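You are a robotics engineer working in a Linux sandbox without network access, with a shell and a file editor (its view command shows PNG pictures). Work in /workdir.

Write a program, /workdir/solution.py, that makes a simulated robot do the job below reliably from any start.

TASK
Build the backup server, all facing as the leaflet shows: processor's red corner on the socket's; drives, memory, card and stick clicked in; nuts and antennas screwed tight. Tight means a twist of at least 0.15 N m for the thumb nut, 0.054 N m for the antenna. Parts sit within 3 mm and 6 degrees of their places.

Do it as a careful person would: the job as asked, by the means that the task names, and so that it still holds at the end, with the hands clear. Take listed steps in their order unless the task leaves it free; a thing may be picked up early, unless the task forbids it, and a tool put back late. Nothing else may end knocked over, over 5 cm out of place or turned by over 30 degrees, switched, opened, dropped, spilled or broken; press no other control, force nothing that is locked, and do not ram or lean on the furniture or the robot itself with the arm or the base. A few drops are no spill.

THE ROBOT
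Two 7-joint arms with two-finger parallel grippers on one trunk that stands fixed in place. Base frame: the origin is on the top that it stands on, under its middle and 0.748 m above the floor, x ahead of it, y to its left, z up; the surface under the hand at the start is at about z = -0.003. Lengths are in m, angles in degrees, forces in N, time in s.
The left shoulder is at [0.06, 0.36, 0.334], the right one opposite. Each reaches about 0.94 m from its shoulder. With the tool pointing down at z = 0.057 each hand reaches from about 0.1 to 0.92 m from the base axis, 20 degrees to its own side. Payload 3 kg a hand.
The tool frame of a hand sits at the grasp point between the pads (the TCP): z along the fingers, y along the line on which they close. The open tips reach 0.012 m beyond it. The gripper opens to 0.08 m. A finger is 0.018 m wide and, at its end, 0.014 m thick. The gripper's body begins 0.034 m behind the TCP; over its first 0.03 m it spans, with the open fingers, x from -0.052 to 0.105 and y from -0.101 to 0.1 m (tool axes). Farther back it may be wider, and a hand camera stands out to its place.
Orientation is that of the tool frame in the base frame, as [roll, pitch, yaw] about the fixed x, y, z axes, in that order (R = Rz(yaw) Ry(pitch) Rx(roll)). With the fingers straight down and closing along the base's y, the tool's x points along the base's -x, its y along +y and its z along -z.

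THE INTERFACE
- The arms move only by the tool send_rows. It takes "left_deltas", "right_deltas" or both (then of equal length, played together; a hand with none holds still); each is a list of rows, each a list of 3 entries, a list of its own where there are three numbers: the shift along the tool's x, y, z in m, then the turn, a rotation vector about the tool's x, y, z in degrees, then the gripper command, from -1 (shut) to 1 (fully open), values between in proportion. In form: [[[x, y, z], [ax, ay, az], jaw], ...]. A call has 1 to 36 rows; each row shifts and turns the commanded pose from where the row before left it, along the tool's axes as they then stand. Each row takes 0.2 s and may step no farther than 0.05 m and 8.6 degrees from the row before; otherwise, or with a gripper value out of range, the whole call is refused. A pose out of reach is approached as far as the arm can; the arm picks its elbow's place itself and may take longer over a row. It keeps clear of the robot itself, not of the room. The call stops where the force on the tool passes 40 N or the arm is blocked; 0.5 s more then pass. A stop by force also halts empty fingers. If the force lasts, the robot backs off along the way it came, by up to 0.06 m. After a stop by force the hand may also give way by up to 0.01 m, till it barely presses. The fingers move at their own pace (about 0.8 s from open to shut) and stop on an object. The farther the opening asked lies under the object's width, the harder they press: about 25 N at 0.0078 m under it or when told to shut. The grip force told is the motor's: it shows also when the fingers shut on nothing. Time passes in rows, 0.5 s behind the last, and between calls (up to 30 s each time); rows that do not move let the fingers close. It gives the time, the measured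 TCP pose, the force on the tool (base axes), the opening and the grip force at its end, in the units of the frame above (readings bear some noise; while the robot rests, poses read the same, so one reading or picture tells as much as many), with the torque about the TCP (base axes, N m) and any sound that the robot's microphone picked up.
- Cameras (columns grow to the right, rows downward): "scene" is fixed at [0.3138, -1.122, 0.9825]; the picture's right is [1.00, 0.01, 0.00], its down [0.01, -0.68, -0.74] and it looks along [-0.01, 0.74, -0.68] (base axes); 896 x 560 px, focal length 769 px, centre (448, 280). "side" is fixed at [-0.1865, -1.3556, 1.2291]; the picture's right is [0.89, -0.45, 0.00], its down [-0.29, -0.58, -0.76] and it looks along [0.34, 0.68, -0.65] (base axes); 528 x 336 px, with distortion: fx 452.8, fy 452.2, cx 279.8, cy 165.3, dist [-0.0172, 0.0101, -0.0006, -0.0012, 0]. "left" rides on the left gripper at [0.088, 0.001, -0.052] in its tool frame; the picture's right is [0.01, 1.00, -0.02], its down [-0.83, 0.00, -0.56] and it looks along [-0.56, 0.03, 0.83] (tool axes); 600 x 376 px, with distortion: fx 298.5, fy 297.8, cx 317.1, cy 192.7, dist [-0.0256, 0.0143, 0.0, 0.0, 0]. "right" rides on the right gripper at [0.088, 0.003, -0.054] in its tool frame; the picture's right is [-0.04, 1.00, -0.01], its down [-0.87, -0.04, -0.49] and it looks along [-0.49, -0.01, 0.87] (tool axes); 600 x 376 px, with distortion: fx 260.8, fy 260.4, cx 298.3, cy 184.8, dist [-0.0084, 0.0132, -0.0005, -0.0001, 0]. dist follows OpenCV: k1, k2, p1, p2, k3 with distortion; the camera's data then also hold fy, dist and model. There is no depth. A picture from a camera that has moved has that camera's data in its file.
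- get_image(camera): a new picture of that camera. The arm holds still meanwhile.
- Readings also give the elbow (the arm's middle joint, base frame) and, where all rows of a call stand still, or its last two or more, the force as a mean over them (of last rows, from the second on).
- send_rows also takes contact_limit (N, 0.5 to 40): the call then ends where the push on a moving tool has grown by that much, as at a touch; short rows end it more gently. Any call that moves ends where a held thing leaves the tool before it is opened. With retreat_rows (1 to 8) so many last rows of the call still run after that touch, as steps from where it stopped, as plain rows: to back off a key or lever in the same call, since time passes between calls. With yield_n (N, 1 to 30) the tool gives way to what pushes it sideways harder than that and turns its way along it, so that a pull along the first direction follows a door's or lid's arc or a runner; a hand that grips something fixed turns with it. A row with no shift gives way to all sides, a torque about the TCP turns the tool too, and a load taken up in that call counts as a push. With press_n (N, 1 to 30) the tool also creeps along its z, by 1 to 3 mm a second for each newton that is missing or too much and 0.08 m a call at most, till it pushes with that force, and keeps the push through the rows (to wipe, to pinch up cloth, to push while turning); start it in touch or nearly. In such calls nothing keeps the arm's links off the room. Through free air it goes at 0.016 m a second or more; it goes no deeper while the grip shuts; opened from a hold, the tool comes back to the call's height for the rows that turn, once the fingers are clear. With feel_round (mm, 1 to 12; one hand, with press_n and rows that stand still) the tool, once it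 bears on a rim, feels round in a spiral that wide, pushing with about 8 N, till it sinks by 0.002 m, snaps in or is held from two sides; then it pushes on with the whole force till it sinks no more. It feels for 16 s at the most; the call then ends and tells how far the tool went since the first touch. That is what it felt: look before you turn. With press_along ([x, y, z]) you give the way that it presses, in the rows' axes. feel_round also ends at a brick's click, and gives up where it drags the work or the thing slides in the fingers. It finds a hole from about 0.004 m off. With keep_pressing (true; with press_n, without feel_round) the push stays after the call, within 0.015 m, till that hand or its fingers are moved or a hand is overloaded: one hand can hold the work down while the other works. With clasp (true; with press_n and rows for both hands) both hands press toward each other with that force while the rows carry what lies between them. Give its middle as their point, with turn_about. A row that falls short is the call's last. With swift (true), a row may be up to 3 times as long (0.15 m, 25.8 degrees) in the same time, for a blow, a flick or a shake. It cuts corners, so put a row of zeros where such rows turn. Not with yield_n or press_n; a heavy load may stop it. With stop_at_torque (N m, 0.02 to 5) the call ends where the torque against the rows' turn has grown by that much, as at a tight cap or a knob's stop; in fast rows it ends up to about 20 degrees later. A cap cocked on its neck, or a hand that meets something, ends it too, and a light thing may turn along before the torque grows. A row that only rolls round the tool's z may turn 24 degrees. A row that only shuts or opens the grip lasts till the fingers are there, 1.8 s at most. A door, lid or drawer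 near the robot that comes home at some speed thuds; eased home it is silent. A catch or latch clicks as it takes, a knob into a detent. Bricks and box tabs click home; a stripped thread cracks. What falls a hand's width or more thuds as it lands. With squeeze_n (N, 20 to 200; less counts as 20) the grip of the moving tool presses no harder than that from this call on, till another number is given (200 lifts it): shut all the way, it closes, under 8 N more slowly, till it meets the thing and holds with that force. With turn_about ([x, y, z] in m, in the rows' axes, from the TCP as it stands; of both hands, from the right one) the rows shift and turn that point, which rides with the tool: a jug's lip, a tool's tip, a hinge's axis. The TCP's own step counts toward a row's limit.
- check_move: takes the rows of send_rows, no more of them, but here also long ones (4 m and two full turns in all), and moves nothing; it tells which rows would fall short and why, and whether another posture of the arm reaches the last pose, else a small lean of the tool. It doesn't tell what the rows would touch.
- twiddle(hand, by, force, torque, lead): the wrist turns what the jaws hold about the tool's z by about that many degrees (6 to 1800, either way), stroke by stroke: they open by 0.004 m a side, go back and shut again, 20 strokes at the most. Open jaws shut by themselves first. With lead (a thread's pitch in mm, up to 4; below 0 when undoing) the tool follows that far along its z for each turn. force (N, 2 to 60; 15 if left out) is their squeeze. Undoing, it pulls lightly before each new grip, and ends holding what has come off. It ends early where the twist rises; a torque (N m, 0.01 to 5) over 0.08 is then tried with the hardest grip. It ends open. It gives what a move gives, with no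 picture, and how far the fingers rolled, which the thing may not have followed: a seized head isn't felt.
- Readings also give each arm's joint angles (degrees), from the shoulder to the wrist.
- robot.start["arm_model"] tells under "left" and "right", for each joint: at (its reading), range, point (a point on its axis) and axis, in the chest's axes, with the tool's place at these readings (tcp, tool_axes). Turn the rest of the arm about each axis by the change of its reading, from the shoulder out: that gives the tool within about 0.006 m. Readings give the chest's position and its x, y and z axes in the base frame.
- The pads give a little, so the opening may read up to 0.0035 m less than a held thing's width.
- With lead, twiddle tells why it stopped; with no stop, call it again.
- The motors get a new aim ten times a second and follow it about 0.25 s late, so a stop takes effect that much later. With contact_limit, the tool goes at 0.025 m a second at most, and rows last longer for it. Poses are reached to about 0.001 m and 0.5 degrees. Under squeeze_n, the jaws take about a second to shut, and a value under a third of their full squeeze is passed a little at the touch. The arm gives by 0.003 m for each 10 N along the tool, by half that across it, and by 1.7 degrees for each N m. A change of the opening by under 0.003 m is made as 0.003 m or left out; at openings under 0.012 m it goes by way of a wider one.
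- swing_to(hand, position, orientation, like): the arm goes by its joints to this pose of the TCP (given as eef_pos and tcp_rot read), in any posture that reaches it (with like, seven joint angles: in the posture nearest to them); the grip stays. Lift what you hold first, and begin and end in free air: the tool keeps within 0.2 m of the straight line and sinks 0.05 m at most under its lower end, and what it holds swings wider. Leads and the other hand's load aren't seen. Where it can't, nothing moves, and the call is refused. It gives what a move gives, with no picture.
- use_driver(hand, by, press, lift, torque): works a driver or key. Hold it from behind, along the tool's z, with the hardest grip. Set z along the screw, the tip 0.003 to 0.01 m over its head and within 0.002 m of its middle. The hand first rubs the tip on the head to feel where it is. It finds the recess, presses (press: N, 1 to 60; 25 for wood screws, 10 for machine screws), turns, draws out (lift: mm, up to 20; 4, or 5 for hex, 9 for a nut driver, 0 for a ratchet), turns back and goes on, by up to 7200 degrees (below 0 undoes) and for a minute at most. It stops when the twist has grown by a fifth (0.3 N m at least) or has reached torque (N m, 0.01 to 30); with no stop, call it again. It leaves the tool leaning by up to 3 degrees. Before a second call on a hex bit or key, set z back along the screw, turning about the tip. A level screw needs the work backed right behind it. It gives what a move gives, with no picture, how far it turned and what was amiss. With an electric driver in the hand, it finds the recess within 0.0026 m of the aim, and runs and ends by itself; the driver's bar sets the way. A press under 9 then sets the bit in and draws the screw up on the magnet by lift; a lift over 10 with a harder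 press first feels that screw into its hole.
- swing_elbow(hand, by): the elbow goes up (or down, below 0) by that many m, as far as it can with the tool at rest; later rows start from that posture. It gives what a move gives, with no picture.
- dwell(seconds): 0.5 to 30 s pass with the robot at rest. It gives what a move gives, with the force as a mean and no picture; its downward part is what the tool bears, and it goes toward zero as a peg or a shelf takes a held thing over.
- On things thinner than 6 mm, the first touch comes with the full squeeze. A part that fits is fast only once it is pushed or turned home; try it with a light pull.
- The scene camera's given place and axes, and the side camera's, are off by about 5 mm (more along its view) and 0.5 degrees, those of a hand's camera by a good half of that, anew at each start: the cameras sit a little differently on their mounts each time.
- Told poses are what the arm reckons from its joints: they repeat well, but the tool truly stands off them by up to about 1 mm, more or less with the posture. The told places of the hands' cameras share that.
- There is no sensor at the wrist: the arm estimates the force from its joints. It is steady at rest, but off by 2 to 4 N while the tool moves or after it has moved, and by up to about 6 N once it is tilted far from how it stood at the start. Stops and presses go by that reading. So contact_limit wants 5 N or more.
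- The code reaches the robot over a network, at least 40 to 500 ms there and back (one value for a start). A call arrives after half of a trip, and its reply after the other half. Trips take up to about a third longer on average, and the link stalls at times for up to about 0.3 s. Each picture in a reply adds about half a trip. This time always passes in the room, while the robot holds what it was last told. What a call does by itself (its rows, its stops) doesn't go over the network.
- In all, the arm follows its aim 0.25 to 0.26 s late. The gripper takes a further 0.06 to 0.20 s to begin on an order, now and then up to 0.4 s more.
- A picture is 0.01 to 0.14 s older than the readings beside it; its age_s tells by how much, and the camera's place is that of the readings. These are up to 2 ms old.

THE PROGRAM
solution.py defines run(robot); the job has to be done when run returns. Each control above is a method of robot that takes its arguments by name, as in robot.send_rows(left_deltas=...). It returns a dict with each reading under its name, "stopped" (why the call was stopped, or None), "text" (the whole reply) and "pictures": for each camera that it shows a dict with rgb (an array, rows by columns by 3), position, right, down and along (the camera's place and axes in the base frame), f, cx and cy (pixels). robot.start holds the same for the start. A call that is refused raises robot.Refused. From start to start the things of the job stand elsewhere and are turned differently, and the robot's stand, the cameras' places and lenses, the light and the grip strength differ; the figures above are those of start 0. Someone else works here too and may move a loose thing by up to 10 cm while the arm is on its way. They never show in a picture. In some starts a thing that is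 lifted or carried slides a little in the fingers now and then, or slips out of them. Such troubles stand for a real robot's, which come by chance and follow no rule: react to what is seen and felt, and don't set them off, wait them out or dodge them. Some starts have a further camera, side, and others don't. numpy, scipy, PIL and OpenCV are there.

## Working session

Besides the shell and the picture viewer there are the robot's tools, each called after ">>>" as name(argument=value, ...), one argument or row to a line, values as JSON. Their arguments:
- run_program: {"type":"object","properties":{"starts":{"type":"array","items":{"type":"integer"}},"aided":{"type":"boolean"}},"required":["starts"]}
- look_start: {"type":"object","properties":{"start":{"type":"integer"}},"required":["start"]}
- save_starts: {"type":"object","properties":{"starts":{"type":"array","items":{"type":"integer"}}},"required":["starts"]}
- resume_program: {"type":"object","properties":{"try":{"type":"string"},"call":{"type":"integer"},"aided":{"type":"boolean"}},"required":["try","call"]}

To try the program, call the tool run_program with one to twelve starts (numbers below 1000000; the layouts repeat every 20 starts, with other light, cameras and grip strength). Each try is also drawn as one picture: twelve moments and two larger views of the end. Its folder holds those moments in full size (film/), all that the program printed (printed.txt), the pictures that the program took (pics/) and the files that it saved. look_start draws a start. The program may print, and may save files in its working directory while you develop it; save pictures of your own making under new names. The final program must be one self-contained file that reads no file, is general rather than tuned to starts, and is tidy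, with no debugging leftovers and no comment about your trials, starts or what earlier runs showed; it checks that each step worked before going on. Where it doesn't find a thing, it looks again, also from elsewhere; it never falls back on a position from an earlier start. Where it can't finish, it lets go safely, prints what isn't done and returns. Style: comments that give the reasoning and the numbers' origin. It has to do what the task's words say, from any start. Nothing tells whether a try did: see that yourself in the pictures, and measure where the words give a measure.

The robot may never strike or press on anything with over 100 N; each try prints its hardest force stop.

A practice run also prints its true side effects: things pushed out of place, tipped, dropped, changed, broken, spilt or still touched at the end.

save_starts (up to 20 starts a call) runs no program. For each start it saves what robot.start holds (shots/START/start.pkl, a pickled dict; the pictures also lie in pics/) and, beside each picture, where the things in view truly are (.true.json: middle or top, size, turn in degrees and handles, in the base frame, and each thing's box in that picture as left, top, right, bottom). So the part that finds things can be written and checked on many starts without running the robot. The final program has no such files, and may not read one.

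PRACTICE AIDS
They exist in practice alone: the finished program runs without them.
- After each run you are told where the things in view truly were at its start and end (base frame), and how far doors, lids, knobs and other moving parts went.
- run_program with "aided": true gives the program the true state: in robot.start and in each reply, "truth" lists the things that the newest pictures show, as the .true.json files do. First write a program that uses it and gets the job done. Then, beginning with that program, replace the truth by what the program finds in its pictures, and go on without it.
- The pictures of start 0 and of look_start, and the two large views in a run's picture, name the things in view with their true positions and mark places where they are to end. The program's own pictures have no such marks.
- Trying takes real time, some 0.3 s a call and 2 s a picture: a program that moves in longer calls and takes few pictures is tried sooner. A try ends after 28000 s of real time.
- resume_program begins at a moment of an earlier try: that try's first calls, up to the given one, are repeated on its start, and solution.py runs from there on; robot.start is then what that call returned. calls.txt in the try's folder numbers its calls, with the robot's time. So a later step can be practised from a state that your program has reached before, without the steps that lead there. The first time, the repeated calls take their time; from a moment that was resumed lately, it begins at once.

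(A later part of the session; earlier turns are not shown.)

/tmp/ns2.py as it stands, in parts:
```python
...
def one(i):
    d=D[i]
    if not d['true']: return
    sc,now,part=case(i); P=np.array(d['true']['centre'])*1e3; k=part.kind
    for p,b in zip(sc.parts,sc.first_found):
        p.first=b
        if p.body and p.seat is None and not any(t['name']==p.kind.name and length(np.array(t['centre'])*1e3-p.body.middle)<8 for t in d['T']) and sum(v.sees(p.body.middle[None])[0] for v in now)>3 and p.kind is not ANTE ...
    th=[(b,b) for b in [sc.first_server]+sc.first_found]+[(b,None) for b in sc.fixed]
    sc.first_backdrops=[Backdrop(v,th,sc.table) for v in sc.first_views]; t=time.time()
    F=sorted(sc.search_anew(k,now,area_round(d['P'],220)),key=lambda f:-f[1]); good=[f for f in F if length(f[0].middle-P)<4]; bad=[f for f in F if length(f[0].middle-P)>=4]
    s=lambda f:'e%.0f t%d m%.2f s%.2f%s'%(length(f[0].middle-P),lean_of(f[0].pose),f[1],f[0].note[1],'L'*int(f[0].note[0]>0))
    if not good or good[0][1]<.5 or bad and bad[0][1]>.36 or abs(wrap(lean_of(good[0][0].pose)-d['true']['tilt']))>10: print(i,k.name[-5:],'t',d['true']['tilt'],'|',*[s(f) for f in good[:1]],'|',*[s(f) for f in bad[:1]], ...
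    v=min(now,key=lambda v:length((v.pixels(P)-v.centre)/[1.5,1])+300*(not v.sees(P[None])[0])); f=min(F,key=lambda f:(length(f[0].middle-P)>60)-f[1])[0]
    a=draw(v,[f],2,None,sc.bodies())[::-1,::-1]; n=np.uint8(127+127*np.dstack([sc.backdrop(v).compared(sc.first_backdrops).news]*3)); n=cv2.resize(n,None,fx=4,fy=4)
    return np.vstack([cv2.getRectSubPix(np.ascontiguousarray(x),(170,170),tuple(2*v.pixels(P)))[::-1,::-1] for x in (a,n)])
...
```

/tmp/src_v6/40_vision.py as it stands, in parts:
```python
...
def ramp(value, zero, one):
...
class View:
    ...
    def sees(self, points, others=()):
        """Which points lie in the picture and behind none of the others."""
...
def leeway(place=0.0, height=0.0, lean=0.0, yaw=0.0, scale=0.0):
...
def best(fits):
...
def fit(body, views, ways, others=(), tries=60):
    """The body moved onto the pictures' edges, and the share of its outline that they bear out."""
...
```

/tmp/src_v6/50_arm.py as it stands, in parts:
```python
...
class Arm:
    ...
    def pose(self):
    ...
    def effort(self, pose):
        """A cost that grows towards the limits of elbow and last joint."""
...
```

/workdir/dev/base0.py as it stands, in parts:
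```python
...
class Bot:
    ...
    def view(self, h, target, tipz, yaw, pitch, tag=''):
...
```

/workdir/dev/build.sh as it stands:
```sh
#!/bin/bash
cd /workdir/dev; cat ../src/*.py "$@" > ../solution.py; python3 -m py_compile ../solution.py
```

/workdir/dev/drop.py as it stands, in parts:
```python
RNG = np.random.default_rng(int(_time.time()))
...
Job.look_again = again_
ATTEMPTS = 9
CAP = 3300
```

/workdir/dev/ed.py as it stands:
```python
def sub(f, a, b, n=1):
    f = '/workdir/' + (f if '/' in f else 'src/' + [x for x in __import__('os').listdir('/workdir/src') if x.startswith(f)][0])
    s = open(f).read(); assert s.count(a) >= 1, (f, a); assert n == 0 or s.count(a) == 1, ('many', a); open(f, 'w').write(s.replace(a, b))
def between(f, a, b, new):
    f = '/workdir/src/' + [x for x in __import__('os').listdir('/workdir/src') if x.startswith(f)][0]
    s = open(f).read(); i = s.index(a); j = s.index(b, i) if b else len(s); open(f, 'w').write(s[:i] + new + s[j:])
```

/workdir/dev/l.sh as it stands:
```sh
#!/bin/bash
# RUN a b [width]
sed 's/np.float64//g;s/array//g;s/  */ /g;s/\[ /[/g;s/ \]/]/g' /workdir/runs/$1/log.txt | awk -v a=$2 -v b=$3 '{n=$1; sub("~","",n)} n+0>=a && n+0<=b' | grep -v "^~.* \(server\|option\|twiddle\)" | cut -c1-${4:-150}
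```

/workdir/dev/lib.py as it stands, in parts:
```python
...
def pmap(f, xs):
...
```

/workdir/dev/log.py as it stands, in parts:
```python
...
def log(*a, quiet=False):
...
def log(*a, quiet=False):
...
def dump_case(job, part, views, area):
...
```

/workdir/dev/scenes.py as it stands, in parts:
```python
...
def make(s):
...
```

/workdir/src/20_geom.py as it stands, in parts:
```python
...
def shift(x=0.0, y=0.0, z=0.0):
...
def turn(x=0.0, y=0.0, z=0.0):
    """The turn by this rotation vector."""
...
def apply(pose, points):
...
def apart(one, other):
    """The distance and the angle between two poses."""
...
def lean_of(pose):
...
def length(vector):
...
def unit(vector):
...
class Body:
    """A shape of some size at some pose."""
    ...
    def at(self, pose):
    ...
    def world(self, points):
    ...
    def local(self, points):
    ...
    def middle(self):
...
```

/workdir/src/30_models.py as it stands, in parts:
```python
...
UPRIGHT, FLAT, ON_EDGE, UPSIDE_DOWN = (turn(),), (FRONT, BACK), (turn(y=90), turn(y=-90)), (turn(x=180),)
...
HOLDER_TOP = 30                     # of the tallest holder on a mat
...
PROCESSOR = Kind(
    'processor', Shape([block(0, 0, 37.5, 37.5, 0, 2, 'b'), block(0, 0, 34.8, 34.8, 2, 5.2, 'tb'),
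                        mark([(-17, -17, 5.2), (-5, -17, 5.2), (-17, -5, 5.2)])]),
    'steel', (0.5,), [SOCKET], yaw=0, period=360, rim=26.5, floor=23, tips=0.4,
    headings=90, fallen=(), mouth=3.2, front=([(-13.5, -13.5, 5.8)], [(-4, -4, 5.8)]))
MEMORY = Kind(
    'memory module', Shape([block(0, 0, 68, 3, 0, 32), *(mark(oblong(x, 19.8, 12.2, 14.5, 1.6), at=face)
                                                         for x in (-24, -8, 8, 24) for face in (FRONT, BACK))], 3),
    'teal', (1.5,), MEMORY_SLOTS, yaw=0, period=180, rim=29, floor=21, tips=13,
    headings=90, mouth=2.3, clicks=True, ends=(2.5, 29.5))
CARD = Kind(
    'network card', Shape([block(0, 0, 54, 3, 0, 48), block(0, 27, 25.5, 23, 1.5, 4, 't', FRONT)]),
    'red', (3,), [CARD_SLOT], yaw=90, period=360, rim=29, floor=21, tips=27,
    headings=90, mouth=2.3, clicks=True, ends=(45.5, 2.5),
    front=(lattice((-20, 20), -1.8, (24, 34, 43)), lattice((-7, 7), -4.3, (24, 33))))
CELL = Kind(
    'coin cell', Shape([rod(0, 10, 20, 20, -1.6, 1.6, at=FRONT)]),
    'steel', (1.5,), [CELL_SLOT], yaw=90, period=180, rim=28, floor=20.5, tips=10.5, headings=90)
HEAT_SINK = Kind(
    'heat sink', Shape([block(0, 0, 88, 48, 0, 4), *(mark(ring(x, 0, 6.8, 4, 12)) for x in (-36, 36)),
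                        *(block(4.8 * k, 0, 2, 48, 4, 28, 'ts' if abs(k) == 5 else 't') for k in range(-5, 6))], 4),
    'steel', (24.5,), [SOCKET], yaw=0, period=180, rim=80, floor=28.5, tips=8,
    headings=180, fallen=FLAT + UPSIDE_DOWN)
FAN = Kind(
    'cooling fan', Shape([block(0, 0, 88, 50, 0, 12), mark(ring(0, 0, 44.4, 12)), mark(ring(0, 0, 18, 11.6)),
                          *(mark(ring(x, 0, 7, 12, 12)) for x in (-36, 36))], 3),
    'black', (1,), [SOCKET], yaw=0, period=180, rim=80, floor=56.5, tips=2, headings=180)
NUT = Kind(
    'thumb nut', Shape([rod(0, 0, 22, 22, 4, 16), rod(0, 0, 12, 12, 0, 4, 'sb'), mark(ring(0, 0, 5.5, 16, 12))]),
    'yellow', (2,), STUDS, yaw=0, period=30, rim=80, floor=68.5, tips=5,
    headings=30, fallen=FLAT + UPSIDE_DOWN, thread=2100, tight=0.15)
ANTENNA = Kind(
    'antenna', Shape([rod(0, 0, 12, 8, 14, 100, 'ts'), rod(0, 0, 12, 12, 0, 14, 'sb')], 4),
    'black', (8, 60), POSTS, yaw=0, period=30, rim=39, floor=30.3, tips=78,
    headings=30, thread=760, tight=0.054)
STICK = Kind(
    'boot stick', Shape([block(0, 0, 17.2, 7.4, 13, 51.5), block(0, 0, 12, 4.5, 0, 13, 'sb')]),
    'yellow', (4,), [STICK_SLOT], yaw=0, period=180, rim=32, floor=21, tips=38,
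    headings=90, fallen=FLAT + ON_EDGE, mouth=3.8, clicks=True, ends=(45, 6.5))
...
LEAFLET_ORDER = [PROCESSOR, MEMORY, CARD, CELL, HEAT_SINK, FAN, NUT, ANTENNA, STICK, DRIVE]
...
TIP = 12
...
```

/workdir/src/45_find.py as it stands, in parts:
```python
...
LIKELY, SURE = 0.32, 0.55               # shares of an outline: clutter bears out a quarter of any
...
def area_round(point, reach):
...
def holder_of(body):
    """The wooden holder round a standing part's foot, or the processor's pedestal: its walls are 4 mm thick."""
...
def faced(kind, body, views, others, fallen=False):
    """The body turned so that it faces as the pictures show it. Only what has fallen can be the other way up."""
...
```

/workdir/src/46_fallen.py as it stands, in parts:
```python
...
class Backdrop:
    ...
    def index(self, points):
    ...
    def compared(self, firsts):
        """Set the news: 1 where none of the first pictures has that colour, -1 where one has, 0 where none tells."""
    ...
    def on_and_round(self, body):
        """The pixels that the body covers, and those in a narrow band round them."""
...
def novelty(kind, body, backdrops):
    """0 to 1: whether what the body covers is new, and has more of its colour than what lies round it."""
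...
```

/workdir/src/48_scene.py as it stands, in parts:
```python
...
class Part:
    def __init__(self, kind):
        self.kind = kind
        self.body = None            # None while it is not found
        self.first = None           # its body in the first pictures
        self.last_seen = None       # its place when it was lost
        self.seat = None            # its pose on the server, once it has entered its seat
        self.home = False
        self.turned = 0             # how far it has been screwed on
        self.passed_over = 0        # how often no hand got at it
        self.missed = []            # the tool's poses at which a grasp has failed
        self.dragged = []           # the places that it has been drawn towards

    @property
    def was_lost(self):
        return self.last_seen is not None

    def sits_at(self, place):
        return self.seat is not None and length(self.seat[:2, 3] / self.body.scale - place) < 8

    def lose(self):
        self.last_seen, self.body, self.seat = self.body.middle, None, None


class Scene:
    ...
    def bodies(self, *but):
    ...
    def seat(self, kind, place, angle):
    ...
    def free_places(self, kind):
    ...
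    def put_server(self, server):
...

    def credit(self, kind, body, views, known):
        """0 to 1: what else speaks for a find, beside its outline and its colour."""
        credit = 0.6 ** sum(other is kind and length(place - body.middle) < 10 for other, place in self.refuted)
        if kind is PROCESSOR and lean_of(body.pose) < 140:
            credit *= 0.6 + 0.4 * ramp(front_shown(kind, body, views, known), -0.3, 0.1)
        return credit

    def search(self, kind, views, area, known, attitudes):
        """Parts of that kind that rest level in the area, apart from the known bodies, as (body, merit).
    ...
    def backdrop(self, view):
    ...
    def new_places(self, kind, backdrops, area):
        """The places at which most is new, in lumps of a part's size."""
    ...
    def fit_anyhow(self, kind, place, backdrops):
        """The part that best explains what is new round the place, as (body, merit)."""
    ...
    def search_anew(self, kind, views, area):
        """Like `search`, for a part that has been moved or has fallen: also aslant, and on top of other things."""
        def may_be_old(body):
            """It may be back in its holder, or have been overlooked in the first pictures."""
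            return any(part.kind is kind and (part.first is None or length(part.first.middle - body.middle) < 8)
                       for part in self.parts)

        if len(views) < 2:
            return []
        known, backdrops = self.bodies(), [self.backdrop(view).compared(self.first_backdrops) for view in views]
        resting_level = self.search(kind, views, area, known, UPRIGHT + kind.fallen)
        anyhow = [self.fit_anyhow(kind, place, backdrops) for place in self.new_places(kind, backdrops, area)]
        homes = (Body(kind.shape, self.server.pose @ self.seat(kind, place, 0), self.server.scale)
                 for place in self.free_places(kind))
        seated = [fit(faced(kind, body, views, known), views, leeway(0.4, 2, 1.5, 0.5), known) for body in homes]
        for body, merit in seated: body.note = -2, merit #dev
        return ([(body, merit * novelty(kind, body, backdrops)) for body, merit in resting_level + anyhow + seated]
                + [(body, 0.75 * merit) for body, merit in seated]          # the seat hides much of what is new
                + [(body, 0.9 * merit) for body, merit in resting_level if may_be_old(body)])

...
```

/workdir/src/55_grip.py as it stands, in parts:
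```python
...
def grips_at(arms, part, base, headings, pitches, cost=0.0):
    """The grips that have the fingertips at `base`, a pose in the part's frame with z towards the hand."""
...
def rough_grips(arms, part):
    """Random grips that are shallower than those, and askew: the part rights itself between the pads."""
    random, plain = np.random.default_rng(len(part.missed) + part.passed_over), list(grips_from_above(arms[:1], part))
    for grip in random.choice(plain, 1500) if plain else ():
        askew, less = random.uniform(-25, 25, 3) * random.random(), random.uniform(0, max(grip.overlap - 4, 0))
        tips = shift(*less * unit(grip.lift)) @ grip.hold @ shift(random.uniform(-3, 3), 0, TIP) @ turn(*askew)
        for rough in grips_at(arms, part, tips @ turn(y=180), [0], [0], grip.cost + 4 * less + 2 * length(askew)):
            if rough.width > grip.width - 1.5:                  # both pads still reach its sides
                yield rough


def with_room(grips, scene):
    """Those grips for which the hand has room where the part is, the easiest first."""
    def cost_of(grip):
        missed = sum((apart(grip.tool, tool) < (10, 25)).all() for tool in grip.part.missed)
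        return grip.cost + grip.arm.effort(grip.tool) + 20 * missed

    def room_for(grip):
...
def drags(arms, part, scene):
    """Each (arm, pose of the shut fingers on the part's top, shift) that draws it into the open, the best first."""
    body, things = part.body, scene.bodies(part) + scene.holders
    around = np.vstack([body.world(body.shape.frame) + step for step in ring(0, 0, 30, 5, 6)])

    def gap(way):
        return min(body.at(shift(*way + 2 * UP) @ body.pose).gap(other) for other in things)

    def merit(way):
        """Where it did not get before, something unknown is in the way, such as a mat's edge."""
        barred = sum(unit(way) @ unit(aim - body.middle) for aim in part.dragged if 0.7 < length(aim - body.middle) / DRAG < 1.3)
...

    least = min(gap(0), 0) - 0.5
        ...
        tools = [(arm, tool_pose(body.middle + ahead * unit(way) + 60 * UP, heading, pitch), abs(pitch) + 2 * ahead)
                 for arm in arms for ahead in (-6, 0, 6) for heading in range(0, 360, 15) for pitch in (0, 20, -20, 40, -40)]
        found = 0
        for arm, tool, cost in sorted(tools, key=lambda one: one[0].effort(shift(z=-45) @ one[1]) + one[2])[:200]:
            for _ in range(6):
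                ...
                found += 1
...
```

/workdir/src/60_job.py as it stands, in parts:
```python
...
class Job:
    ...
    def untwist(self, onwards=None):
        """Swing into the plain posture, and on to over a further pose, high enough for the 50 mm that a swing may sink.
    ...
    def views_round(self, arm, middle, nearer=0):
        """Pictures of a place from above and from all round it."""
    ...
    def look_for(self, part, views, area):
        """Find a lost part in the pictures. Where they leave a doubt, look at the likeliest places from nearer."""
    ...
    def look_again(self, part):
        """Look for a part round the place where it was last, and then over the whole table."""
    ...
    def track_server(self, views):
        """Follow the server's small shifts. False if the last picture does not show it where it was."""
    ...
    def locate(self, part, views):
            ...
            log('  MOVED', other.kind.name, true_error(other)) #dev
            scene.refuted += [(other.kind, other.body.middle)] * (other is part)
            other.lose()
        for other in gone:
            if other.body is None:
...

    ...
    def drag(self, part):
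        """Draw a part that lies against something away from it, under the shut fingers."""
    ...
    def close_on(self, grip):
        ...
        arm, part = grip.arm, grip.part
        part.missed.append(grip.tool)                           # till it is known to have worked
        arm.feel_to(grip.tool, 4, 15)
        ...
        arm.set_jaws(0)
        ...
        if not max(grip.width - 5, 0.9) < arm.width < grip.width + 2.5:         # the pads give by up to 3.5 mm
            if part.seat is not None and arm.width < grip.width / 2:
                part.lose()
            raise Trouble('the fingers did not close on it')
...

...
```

```bash
cd /workdir && cat > /tmp/e.py <<'EOF'
exec(open('/workdir/dev/ed.py').read())
sub('48',"0.75 * merit) for body, merit in seated]          # the seat hides much of what is new","0.75 * merit * self.credit(kind, body, views, known)) for body, merit in seated]   # half hidden")
sub('48','''    def credit(self''','''    def refute(self, part):
        self.refuted.append((part.kind, part.body.middle))
        part.lose()

    def credit(self''')
sub('60',"arm.width < grip.width / 2:\n                part.lose()","arm.width < grip.width / 2:\n                self.scene.refute(part)")
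sub('60','''            scene.refuted += [(other.kind, other.body.middle)] * (other is part)
            other.lose()
''','''            (scene.refute if other is part else Part.lose)(other)
''')
EOF
python3 /tmp/e.py; python3 - <<'EOF'
s=open('/tmp/ns2.py').read(); i=s.index('    F=sorted(')
s=s[:i]+'''    B=[sc.backdrop(v).compared(sc.first_backdrops) for v in now]; b=Body(k.shape,shift(*P-k.shape.middle)@turn(z=d['true']['yaw']+k.yaw))
    print(i,P,[p.first.middle.round() for p in sc.parts if p.kind is k and p.first],sc.server.local(P).round(),[(int(z.sum()),round(float(x.news[z].sum()))) for x in B for z in [x.on_and_round(b)[0]]],len(sc.first_found))
pmap(one,list(map(int,sys.argv[1:])))
'''
open('/tmp/ns3.py','w').write(s)
EOF
python3 /tmp/ns3.py 19 83 23 38
cat > /tmp/gt.py <<'EOF'
exec(open('/workdir/dev/scenes.py').read())
def t(s,kind,pose,upto):
    job=make(s); sc=job.scene; S=sc.server.scale; sc.holders=[holder_of(p.body) for p in sc.parts if p.body and p.kind not in (HEAT_SINK,FAN,NUT)]
    for k in LEAFLET_ORDER[:upto]:
        for p,pl in zip([p for p in sc.parts if p.kind is k and p.body],k.places): p.seat=sc.seat(k,pl,0)
    sc.put_server(sc.server); part=[p for p in sc.parts if p.kind is kind][0]; b=Body(kind.shape,sc.server.pose@pose[1],S)
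    part.body=b.at(shift(*sc.server.world(pose[0])-np.r_[b.middle[:2],b.bottom])@b.pose); part.last_seen=1; o=[]
    for src in (grips_from_above,rough_grips):
        t0=time.time(); g=list(itertools.islice(with_room(src(job.arms,part),sc),30)); o.append('%d %s %ds'%(len(g),g and (g[0].note,round(g[0].width),round(g[0].overlap)),time.time()-t0))
    t0=time.time(); d=list(itertools.islice(drags(job.arms,part,sc),4)); print(s,kind.name,pose[0],o,[((w@sc.server.pose[:3,:3])[:2].round(),round(180-lean_of(T))) for a,T,w in d[::3]],'%ds'%(time.time()-t0),flush=True)
C=[(0,NUT,((-32,8,19),turn(x=45)),6),(2,NUT,((-5,-3,19),turn()),6),(17,NUT,((5,58,19),turn(y=47)),6),(4,NUT,((-83,3,19),turn()),6),(4,NUT,((-31,40,19),turn(x=90)),6),(4,CARD,((8,-15,19),turn(x=90)),2),(7,MEMORY,((-83,91,0),turn(x=10)),1),(2,ANTENNA,((76,44,19),turn(y=90)),7),(12,PROCESSOR,((-83,-2,21),turn(x=10)),0),(3,CELL,((-32,-55,19),turn(x=90)),3),(3,STICK,((50,-50,19),turn(y=90)),8),(5,MEMORY,((-83,39,19),turn(x=55)),1)]
def f(c): t(*c)
pmap(f,C)
EOF
python3 /tmp/gt.py 2>&1 | sed 's/np.float64//g;s/array//g'
```

```text
83 [284. 103.  15.] [array([224., 182.,  15.])] [-22. 257.  19.] [(27, -20), (32, -27), (28, -22), (31, -24), (32, -26), (31, -27)] 16
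38 [296.  22.  17.] [array([335., 234.,  15.])] [-13. -16.  22.] [(321, -230), (302, -259), (314, -251), (340, -256), (334, -263), (336, -255)] 16
19 [286. 222.  16.] [array([285., 267.,  16.])] [ 33. 169.  18.] [(40, -24), (32, -24), (34, -26), (41, -33), (41, -32), (36, -26)] 16
23 [336.  78. 100.] [array([ 428., -282.,   54.]), array([ 450., -368.,   54.])] [ 81.  18. 106.] [(32, -31), (141, -50), (105, -65), (194, -69), (231, -92), (190, -91)] 16
multiprocessing.pool.RemoteTraceback: 
"""
Traceback (most recent call last):
  File "/tmp/gt.py", line 12, in f
    def f(c): t(*c)
              ~^^^^
  File "/tmp/gt.py", line 6, in t
    sc.put_server(sc.server); part=[p for p in sc.parts if p.kind is kind][0]; b=Body(kind.shape,sc.server.pose@pose[1],S)
                                   ~~~~~~~~~~~~~~~~~~~~~~~~~~~~~~~~~~~~~~~^^^
IndexError: list index out of range
"""

The above exception was the direct cause of the following exception:

Traceback (most recent call last):
  File "/tmp/gt.py", line 13, in <module>
    pmap(f,C)
    ~~~~^^^^^
  File "<string>", line 47, in pmap
IndexError: list index out of range
```

```bash
cd /workdir && cat > /tmp/e.py <<'EOF'
exec(open('/workdir/dev/ed.py').read())
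between('48','    def search_anew','    def note_seat','''    def search_anew(self, kind, views, area):
        """Like `search`, for a part that has been moved or has fallen: also aslant, in a seat or on other things."""
        if len(views) < 2:
            return []
        known, backdrops = self.bodies(), [self.backdrop(view).compared(self.first_backdrops) for view in views]
        orderly = self.search(kind, views, area, known, UPRIGHT + kind.fallen)
        for place in self.free_places(kind):
            home = Body(kind.shape, self.server.pose @ self.seat(kind, place, 0), self.server.scale)
            body, score = fit(faced(kind, home, views, known), views, leeway(0.4, 2, 1.5, 0.5), known)
            orderly.append((body, score * self.credit(kind, body, views, known)))
            body.note = -2, score #dev
        anyhow = [self.fit_anyhow(kind, place, backdrops) for place in self.new_places(kind, backdrops, area)]
        # In a holder or a seat, or back at its first place, little of a part may be new.
        return [(body, merit * max(novelty(kind, body, backdrops), least))
                for found, least in ((orderly, 0.75), (anyhow, 0)) for body, merit in found]

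''')
between('60','    def look_for(','        body, merit = best(found)\n        if merit > LIKELY','''    def look_for(self, part, views, area):
        """Find a lost part in the pictures. Where they leave a doubt, look at the likeliest places from nearer."""
        scene, kind, asked = self.scene, part.kind, []
        if views:
            self.track_server(sorted(views, key=lambda view: view.sees(scene.server.corners).mean())[-4:])
        dump_case(self, part, views, area) #dev
        found = scene.search_anew(kind, views, area)
        hints = [(body.middle, merit) for body, merit in found]
        if part.was_lost:
            hints.append((np.r_[part.last_seen[:2], scene.table + HOLDER_TOP], 0.45))
        for place, merit in sorted(hints, key=lambda hint: -hint[1]):
            if best(found)[1] < SURE and len(asked) < 3 and all(length(place - other) > 50 for other in asked):
                log('  closer', round(merit, 2), place.round()) #dev
                asked.append(place)
                near = self.views_round(self.arms[int(place[1] < 0)], place, 50)
                shown = near + sorted(views, key=lambda view: length(view.eye - place))[:6 - len(near)]
                dump_case(self, part, shown, area_round(place, kind.shape.radius + 50)) #dev
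                found = [pair for pair in found if length(pair[0].middle - place) > 30]
                found += scene.search_anew(kind, shown, area_round(place, kind.shape.radius + 50))
                views = views + near
''')
EOF
python3 /tmp/e.py; sed -i 's/^def t(s,kind,pose,upto):/def t(s,kind,pose,upto):\n    kind=[k for k in LEAFLET_ORDER if k.name==kind.name][0]/' /tmp/gt.py; python3 /tmp/gt.py 2>&1 | sed 's/np.float64//g;s/array//g' | tail -14
```

```text
2 thumb nut (-5, -3, 19) ['0 [] 5s', '24 ((85, (3.1)), 21, 7) 27s'] [(([ -5., -19.]), 0), (([ -0., -20.]), 0)] 0s
0 thumb nut (-32, 8, 19) ['0 [] 10s', '2 ((126, (0.3)), 24, 9) 23s'] [(([ 25., -24.]), 0), (([ 18., -30.]), 0)] 0s
17 thumb nut (5, 58, 19) ['16 ((51, (0.7)), 22, 15) 2s', '30 ((78, (3.9)), 22, 13) 22s'] [(([ 5., 35.]), 0), (([-4., 35.]), 0)] 0s
4 thumb nut (-83, 3, 19) ['0 [] 5s', '6 ((69, (0.1)), 22, 5) 28s'] [(([-35.,  -0.]), 0), (([35.,  0.]), 0)] 0s
4 thumb nut (-31, 40, 19) ['0 [] 1s', '30 ((68, (3.0)), 15, 6) 25s'] [(([-0., 35.]), 0), (([  0., -35.]), 0)] 0s
7 memory module (-83, 91, 0) ['5 ((48, (2.1)), 71, 20) 1s', '30 ((51, (3.1)), 71, 15) 2s'] [(([ 4., 35.]), 0), (([-5., 35.]), 0)] 0s
4 network card (8, -15, 19) ['4 ((9, (3.1)), 44, 5) 2s', '8 ((13, (0.3)), 45, 5) 17s'] [(([  0., -35.]), 0), (([-0., 35.]), 0)] 11s
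12 processor (-83, -2, 21) ['30 ((12, (3.6)), 38, 5) 1s', '30 ((21, (3.4)), 38, 4) 5s'] [(([-34.,  -7.]), 0), (([-31., -16.]), 20)] 0s
2 antenna (76, 44, 19) ['0 [] 2s', '0 [] 22s'] [(([14., 14.]), 0), (([-14.,  14.]), 0)] 3s
3 coin cell (-32, -55, 19) ['4 ((84, (1.7)), 18, 3) 3s', '14 ((137, (1.2)), 18, 6) 14s'] [(([ -2., -35.]), 20), (([  7., -34.]), 20)] 1s
5 memory module (-83, 39, 19) ['30 ((17, (5.3)), 64, 2) 2s', '30 ((20, (4.6)), 64, 3) 7s'] [(([-3., 35.]), 0), (([ 6., 35.]), 0)] 0s
3 boot stick (50, -50, 19) ['0 [] 2s', '0 [] 26s'] [] 7s
```

```bash
cd /workdir && cat > /tmp/e.py <<'EOF'
exec(open('/workdir/dev/ed.py').read())
sub('55',"for ahead in (-6, 0, 6) for","for ahead in (-6, 0, 6, 10) for")
sub('55',"+ one[2])[:200]","+ one[2])[:400]")
sub('55','''        tips = shift(*less * unit(grip.lift)) @ grip.hold @ shift(random.uniform(-3, 3), 0, TIP) @ turn(*askew)
        for rough in grips_at(arms, part, tips @ turn(y=180), [0], [0], grip.cost + 4 * less + 2 * length(askew)):''','''        aside = random.triangular(-8, 0, 8)
        tips = shift(*less * unit(grip.lift)) @ grip.hold @ shift(aside, 0, TIP) @ turn(*askew) @ turn(y=180)
        for rough in grips_at(arms, part, tips, [0], [0], grip.cost + 4 * (less + abs(aside)) + 2 * length(askew)):''')
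sub('dev/drop.py','ATTEMPTS = 9','''ATTEMPTS = 11
_choose = Job.choose
def choose_(job, part, seats):
    if part.body is None: job.look_again(part)
    if part.was_lost and not hasattr(part, 'tested'):
        part.tested = 1
        if RNG.random() < 0.2: job.untwist(); log('  forced drag'); job.drag(part)
    return _choose(job, part, seats)
Job.choose = choose_''')
EOF
python3 /tmp/e.py; bash dev/build.sh rec.py log.py drop.py && cp -r src /tmp/src_v7a && python3 /tmp/ns2.py 19 83; grep -n "^[A-Z_, ]* = " src/5*.py | cut -c1-90 | head -14
```

```text
83  cell t 18 | e2 t0 m0.47 s0.62L | e195 t89 m0.39 s0.65 9s
19  cell t 54 | e1 t0 m0.40 s0.53L | e138 t89 m0.46 s0.46 10s
src/50_arm.py:6:ROW_SHIFT, ROW_TURN, ROW_ROLL = 45.0, 8.0, 23.0      # a little inside the
src/50_arm.py:7:ROWS_A_CALL, WIDEST = 36, 80.0
src/50_arm.py:8:WRIST_BEHIND_TCP, WRIST_CRANK = 207.0, 88.0          # from the arm's mode
src/50_arm.py:9:NEAREST = 320.0                                      # of the wrist to the
src/50_arm.py:10:EASY_STRETCH, FULL_STRETCH = 690.0, 718.0            # from the shoulder 
src/50_arm.py:11:OTHER_SHOULDER = 215.0                               # nearer to it, the 
src/50_arm.py:12:TWIST_MIDDLE = -45.0                                 # the last joint run
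src/55_grip.py:7:BETWEEN_PADS = lattice(np.linspace(-8, 8, 7), np.arange(-45, 45.1, 0.25),
src/55_grip.py:8:SIDES = [turn(), turn(x=180), turn(x=90), turn(x=-90), turn(y=90), turn(y
src/55_grip.py:9:MEETING_PLACE = (380, 0, 330)       # in easy reach of both hands, and ov
src/55_grip.py:10:HOVER = 10                          # of the fingertips over a part, bef
src/55_grip.py:11:DRAG = 35                           # frees a finger's thickness even be
src/55_grip.py:12:HOPELESS = 400                      # of an arm's effort
```

```bash
cd /workdir && echo "CAP = 560" >> solution.py && sed -i 's/RNG.random() < 0.2: job.untwist/RNG.random() < 1: job.untwist/' solution.py
```

```text
(no output)
```

>>> run_program(
  starts=[140,142],
  aided=true,
)

```text
start 140: the program crashed; ended at 113 s after 100 calls; force stops 0; side effects: none; picture: runs/036_start140/film.png
truly, at the start (base frame, m): backup server middle [0.343, -0.105, 0.038], turned -2.0 degrees; processor middle [0.28, 0.126, 0.017], turned -172.0 degrees; heat sink middle [0.328, 0.266, 0.019], turned -84.0 degrees; cooling fan middle [0.419, 0.276, 0.011], turned -84.0 degrees; hard drive middle [0.265, -0.365, 0.056], turned -174.0 degrees; hard drive middle [0.315, -0.359, 0.056], turned -174.0 degrees; hard drive middle [0.366, -0.354, 0.056], turned -174.0 degrees; hard drive middle [0.417, -0.348, 0.056], turned -174.0 degrees; memory module middle [0.196, 0.256, 0.021], turned 96.0 degrees; memory module middle [0.246, 0.262, 0.021], turned 96.0 degrees; network card middle [0.282, -0.491, 0.029], turned -174.0 degrees; boot stick middle [0.362, -0.488, 0.031], turned -95.0 degrees; thumb nut middle [0.404, 0.116, 0.013], turned 134.0 degrees; antenna middle [0.494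, -0.35, 0.056], turned -174.0 degrees; thumb nut middle [0.471, 0.162, 0.013], turned 70.0 degrees; antenna middle [0.504, -0.441, 0.056], turned -174.0 degrees
truly, at the end (base frame, m): backup server middle [0.343, -0.105, 0.038], turned -2.0 degrees; coin cell middle [0.216, 0.164, 0.015], turned -2.0 degrees; processor middle [0.28, 0.126, 0.017], turned -172.0 degrees; heat sink middle [0.328, 0.266, 0.019], turned -84.0 degrees; cooling fan middle [0.419, 0.276, 0.011], turned -84.0 degrees; hard drive middle [0.265, -0.365, 0.056], turned -174.0 degrees; hard drive middle [0.315, -0.359, 0.056], turned -174.0 degrees; hard drive middle [0.366, -0.354, 0.056], turned -174.0 degrees; hard drive middle [0.417, -0.348, 0.056], turned -174.0 degrees; memory module middle [0.196, 0.256, 0.021], turned 96.0 degrees; memory module middle [0.246, 0.262, 0.021], turned 96.0 degrees; network card middle [0.282, -0.491, 0.029], turned -174.0 degrees; boot stick middle [0.362, -0.488, 0.031], turned -95.0 degrees; thumb nut middle [0.404, 0.116, 0.013], turned 134.0 degrees; antenna middle [0.494, -0.35, 0.056], turned -174.0 degrees; thumb nut middle [0.471, 0.162, 0.013], turned 70.0 degrees
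Traceback (most recent call last):
  File "solution.py", line 2418, in run
    try: _run(robot)
         ~~~~^^^^^^^
  File "solution.py", line 2369, in run
    job.build()
    ~~~~~~~~~^^
  File "solution.py", line 2438, in build_
    _build(job)
    ~~~~~~^^^^^
  File "solution.py", line 2346, in build
    self.survey()
    ~~~~~~~~~~~^^
  File "solution.py", line 1730, in survey
    scene.find_parts(views)
    ~~~~~~~~~~~~~~~~^^^^^^^
  File "solution.py", line 1071, in find_parts
    self.holders += [holder_of(body)] * (kind not in (HEAT_SINK, FAN, NUT) and lean_of(body.pose) < 20)
                    ~~~~~~~~~~~~~~~~~~^~~~~~~~~~~~~~~~~~~~~~~~~~~~~~~~~~~~~~~~~~~~~~~~~~~~~~~~~~~~~~~~~
TypeError: can't multiply sequence by non-int of type 'numpy.bool'

start 142: the program crashed; ended at 120 s after 100 calls; force stops 0; side effects: none; picture: runs/036_start142/film.png
truly, at the start (base frame, m): backup server middle [0.259, 0.06, 0.037], turned 0.0 degrees; processor middle [0.336, 0.231, 0.017], turned 1.0 degrees; heat sink middle [0.398, 0.361, 0.019], turned -89.0 degrees; cooling fan middle [0.484, 0.362, 0.012], turned -89.0 degrees; hard drive middle [0.237, -0.266, 0.054], turned -2.0 degrees; hard drive middle [0.285, -0.267, 0.054], turned -2.0 degrees; hard drive middle [0.333, -0.269, 0.054], turned -2.0 degrees; hard drive middle [0.381, -0.271, 0.054], turned -2.0 degrees; memory module middle [0.284, 0.374, 0.021], turned 87.0 degrees; memory module middle [0.329, 0.365, 0.021], turned 90.0 degrees; network card middle [0.236, -0.386, 0.029], turned 178.0 degrees; boot stick middle [0.321, -0.385, 0.031], turned 72.0 degrees; thumb nut middle [0.41, 0.219, 0.014], turned -160.0 degrees; antenna middle [0.428, -0.282, 0.054], turned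 101.0 degrees; thumb nut middle [0.475, 0.151, 0.006], turned -122.0 degrees; antenna middle [0.449, -0.369, 0.054], turned 178.0 degrees
truly, at the end (base frame, m): backup server middle [0.259, 0.06, 0.037], turned 0.0 degrees; coin cell middle [0.286, 0.266, 0.015], turned 3.0 degrees; processor middle [0.336, 0.231, 0.017], turned 1.0 degrees; heat sink middle [0.398, 0.361, 0.019], turned -89.0 degrees; cooling fan middle [0.484, 0.362, 0.012], turned -89.0 degrees; hard drive middle [0.237, -0.266, 0.054], turned -2.0 degrees; hard drive middle [0.285, -0.267, 0.054], turned -2.0 degrees; hard drive middle [0.333, -0.269, 0.054], turned -2.0 degrees; hard drive middle [0.381, -0.271, 0.054], turned -2.0 degrees; memory module middle [0.284, 0.374, 0.021], turned 87.0 degrees; memory module middle [0.329, 0.365, 0.021], turned 90.0 degrees; network card middle [0.236, -0.386, 0.029], turned 178.0 degrees; boot stick middle [0.321, -0.385, 0.031], turned 72.0 degrees; thumb nut middle [0.41, 0.219, 0.014], turned -160.0 degrees; antenna middle [0.428, -0.282, 0.054], turned 101.0 degrees; thumb nut middle [0.475, 0.151, 0.006], turned -122.0 degrees
Traceback (most recent call last):
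  File "solution.py", line 2418, in run
    try: _run(robot)
         ~~~~^^^^^^^
  File "solution.py", line 2369, in run
    job.build()
    ~~~~~~~~~^^
  File "solution.py", line 2438, in build_
    _build(job)
    ~~~~~~^^^^^
  File "solution.py", line 2346, in build
    self.survey()
    ~~~~~~~~~~~^^
  File "solution.py", line 1730, in survey
    scene.find_parts(views)
    ~~~~~~~~~~~~~~~~^^^^^^^
  File "solution.py", line 1071, in find_parts
    self.holders += [holder_of(body)] * (kind not in (HEAT_SINK, FAN, NUT) and lean_of(body.pose) < 20)
                    ~~~~~~~~~~~~~~~~~~^~~~~~~~~~~~~~~~~~~~~~~~~~~~~~~~~~~~~~~~~~~~~~~~~~~~~~~~~~~~~~~~~
TypeError: can't multiply sequence by non-int of type 'numpy.bool'
```

```bash
cd /workdir && cat > /tmp/e.py <<'EOF'
exec(open('/workdir/dev/ed.py').read())
sub('48',"                    self.holders += [holder_of(body)] * (kind not in (HEAT_SINK, FAN, NUT) and lean_of(body.pose) < 20)\n","                    if kind not in (HEAT_SINK, FAN, NUT) and lean_of(body.pose) < 20:\n                        self.holders.append(holder_of(body))\n")
EOF
python3 /tmp/e.py; grep -n "\] \* (" src/* | cut -c1-150; bash dev/build.sh rec.py log.py drop.py; echo "CAP = 560" >> solution.py && sed -i 's/RNG.random() < 0.2: job.untwist/RNG.random() < 1: job.untwist/' solution.py
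```

```text
src/46_fallen.py:23:            self.points[near] += cover[:, None] * (view.eye - self.points[near])
src/48_scene.py:110:        scale, floors = self.server.scale, [0, MAT] + [PEDESTAL] * (kind is PROCESSOR)
src/60_job.py:90:                for pose in [here] * twisted + [there] * (onwards is not None):
src/60_job.py:278:                and other.body.gap(before) < 120 and self.has_left(other, views)] + [part] * (body is None)
```

>>> run_program(
  starts=[140],
  aided=true,
)

```text
start 140: the program ran to its end; ended at 564 s after 360 calls; force stops 0; side effects: none; picture: runs/037_start140/film.png
truly, at the start (base frame, m): backup server middle [0.343, -0.105, 0.038], turned -2.0 degrees; processor middle [0.28, 0.126, 0.017], turned -172.0 degrees; heat sink middle [0.328, 0.266, 0.019], turned -84.0 degrees; cooling fan middle [0.419, 0.276, 0.011], turned -84.0 degrees; hard drive middle [0.265, -0.365, 0.056], turned -174.0 degrees; hard drive middle [0.315, -0.359, 0.056], turned -174.0 degrees; hard drive middle [0.366, -0.354, 0.056], turned -174.0 degrees; hard drive middle [0.417, -0.348, 0.056], turned -174.0 degrees; memory module middle [0.196, 0.256, 0.021], turned 96.0 degrees; memory module middle [0.246, 0.262, 0.021], turned 96.0 degrees; network card middle [0.282, -0.491, 0.029], turned -174.0 degrees; boot stick middle [0.362, -0.488, 0.031], turned -95.0 degrees; thumb nut middle [0.404, 0.116, 0.013], turned 134.0 degrees; antenna middle [0.494, -0.35, 0.056], turned -174.0 degrees; thumb nut middle [0.471, 0.162, 0.013], turned 70.0 degrees; antenna middle [0.504, -0.441, 0.056], turned -174.0 degrees
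truly, at the end (base frame, m): backup server middle [0.343, -0.105, 0.038], turned -1.0 degrees; coin cell middle [0.216, 0.164, 0.015], turned -3.0 degrees; processor middle [0.258, -0.14, 0.023], turned -1.0 degrees; heat sink middle [0.328, 0.266, 0.019], turned -84.0 degrees; cooling fan middle [0.42, 0.276, 0.011], turned -84.0 degrees; hard drive middle [0.265, -0.365, 0.056], turned -174.0 degrees; hard drive middle [0.315, -0.359, 0.056], turned -174.0 degrees; hard drive middle [0.366, -0.354, 0.056], turned -174.0 degrees; hard drive middle [0.417, -0.348, 0.056], turned -174.0 degrees; memory module middle [0.26, -0.048, 0.035], turned -2.0 degrees; memory module middle [0.247, 0.262, 0.021], turned 96.0 degrees; network card middle [0.282, -0.491, 0.029], turned -174.0 degrees; boot stick middle [0.362, -0.488, 0.031], turned -95.0 degrees; thumb nut middle [0.405, 0.116, 0.013], turned 134.0 degrees; antenna middle [0.494, -0.35, 0.056], turned -174.0 degrees; thumb nut middle [0.471, 0.162, 0.013], turned 70.0 degrees
TIME UP
```

```bash
cd /workdir; bash dev/l.sh 037_start140 101 400 135 | grep -v "^~"
```

```text
119 DROP processor [287. -28. 168.]
119 TROUBLE the held thing left the tool (test)
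120 == processor None 172s
141 found processor 0.84 (([-1. , 0.84]), ([302.4, 30.9, 1.1, -179.3, 16.4, -0.]), '[0.6 -0.2 -1.6] y90 t180')
143 forced drag
147 DRAG [30. 17. 0.] 0 [302. 31. -2.]
154 TROUBLE it had to be drawn into the open
157 == processor None 260s
175 found processor 0.83 (([-1. , 0.83]), ([333.5, 46.8, 0.6, -114.9, 138.5, -0.]), '[-0.3 -0.4 -2.1] y180 t180')
176 pick (11, (7.4)) left w 38 lean 0 [0. -0. -7. 0. 0. 90.]
182 located 2 [1.3 -0.7 -0.3 0. 0. -0.1] 0.62 0.27 180 [-1.7 0.2 -1.8] y180 t180 [0.0, 0.0, 0.0, 0.0]
185 pre 0.67 [-1.7 0.2 -1.8] y180 t180
186 TROUBLE the fingers do not get round it
189 == processor [334. 45. -2.] 305s
190 pick (11, (7.7)) left w 38 lean 0 [0. -0. -7. -0. -0. -90.]
196 located 2 [-1. 0.1 -0.9 -0. 0. -0.1] 0.73 0.27 180 [-0.7 0.1 -0.9] y179 t180 [0.0, 0.0, 0.0, 0.0]
200 TROUBLE the fingers do not get round it
203 == processor [334. 46. -1.] 322s
204 pick (18, (8.6)) left w 38 lean 0 [-0. 15. -7. 0. 0. 90.]
210 located 2 [0.9 0.1 0.7 1.9 -0.6 -0.3] 0.61 0.27 178 [-1.6 0.1 -1.6] y179 t180 [0.0, 0.0, 0.0, 0.0]
213 pre 0.68 [-1.6 0.1 -1.6] y179 t180
214 TROUBLE the fingers do not get round it
217 == processor [334. 45. -2.] 339s
218 pick (18, (6.7)) left w 38 lean 2 [-0. 15. -7. -0. -0. -90.]
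224 located 2 [-0.8 -0.2 -0.8 -1.9 0.6 0.4] 0.69 0.27 180 [-0.8 0.2 -0.8] y180 t180 [0.0, 0.0, 0.0, 0.0]
228 TROUBLE the fingers do not get round it
231 == processor [334. 46. -1.] 355s
232 DRAG [35. 0. 0.] 0 [334. 46. -1.]
237 TROUBLE it had to be drawn into the open
240 == processor None 370s
258 found processor 0.83 (([-1. , 0.83]), ([371.2, 46. , 0.4, -114.9, 138.5, -0.]), '[-0.2 -0.8 -2.3] y180 t180')
259 pick (11, (5.7)) left w 38 lean 0 [0. -0. -7. 0. 0. 90.]
265 located 2 [1.6 -0.8 -0.2 0. 0. 0.1] 0.65 0.27 180 [-1.8 -0. -2.1] y180 t180 [0.0, 0.0, 0.0, 0.0]
268 pre 0.69 [-1.8 -0. -2.1] y180 t180
275 meeting 38 [0. 0. 13.8 -179.3 0. 15.7] [379.6 -8.9 329.3 78.2 -63.2 56.7]
282 offered 2 [-0.3 -0.7 -2.3 -0.4 -0. 0.2] 0.63 [-0. 0.5 0.3] y179 t95
286 TROUBLE it is the other way round
287 == processor [379. -9. 329.] 449s
288 NO SWING [-66. 75. 114. 158. 18. -3. 22.]
288 untwist 190 [-62. 84. 95. 162. 12. -8. 8.] [-66. 75. 114. 158. 18. -3. 22.]
291 meeting 38 [0. 0. 13.8 -179.3 0. 15.7] [380.4 -8.9 329.3 67.8 -80.7 75.]
298 offered 2 [-0.7 -0.1 -2.2 0.7 0.3 -0.2] 0.62 [0.9 0.6 0.3] y1 t95
323 == memory module [195. 257. 21.] 510s
359 == memory module [246. 262. 21.] 564s
359 TIME UP
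359 END 564s
```

```bash
cd /workdir && cat > /tmp/e.py <<'EOF'
exec(open('/workdir/dev/ed.py').read())
sub('55','''        missed = sum((apart(grip.tool, tool) < (10, 25)).all() for tool in grip.part.missed)
        return grip.cost + grip.arm.effort(grip.tool) + 20 * missed
''','''        missed = sum(ramp(length(grip.tips - tip), 30, 5).sum() for tips in grip.part.missed for tip in tips)
        return grip.cost + grip.arm.effort(grip.tool) + 12 * missed
''')
sub('55','''    @property
    def overlap(self):''','''    @property
    def tips(self):
        """The middles of the open fingers' ends."""
        return apply(self.tool, [(0, side * (self.width / 2 + 12), TIP) for side in (-1, 1)])

    @property
    def overlap(self):''')
sub('60',"part.missed.append(grip.tool) ","part.missed.append(grip.tips) ")
sub('48',"# the tool's poses at which a grasp has failed","# where the fingertips were when a grasp failed")
sub('60',"[here] * twisted +","[here] * bool(twisted) +")
EOF
python3 /tmp/e.py; bash dev/build.sh rec.py log.py drop.py
```

```text
(no output)
```

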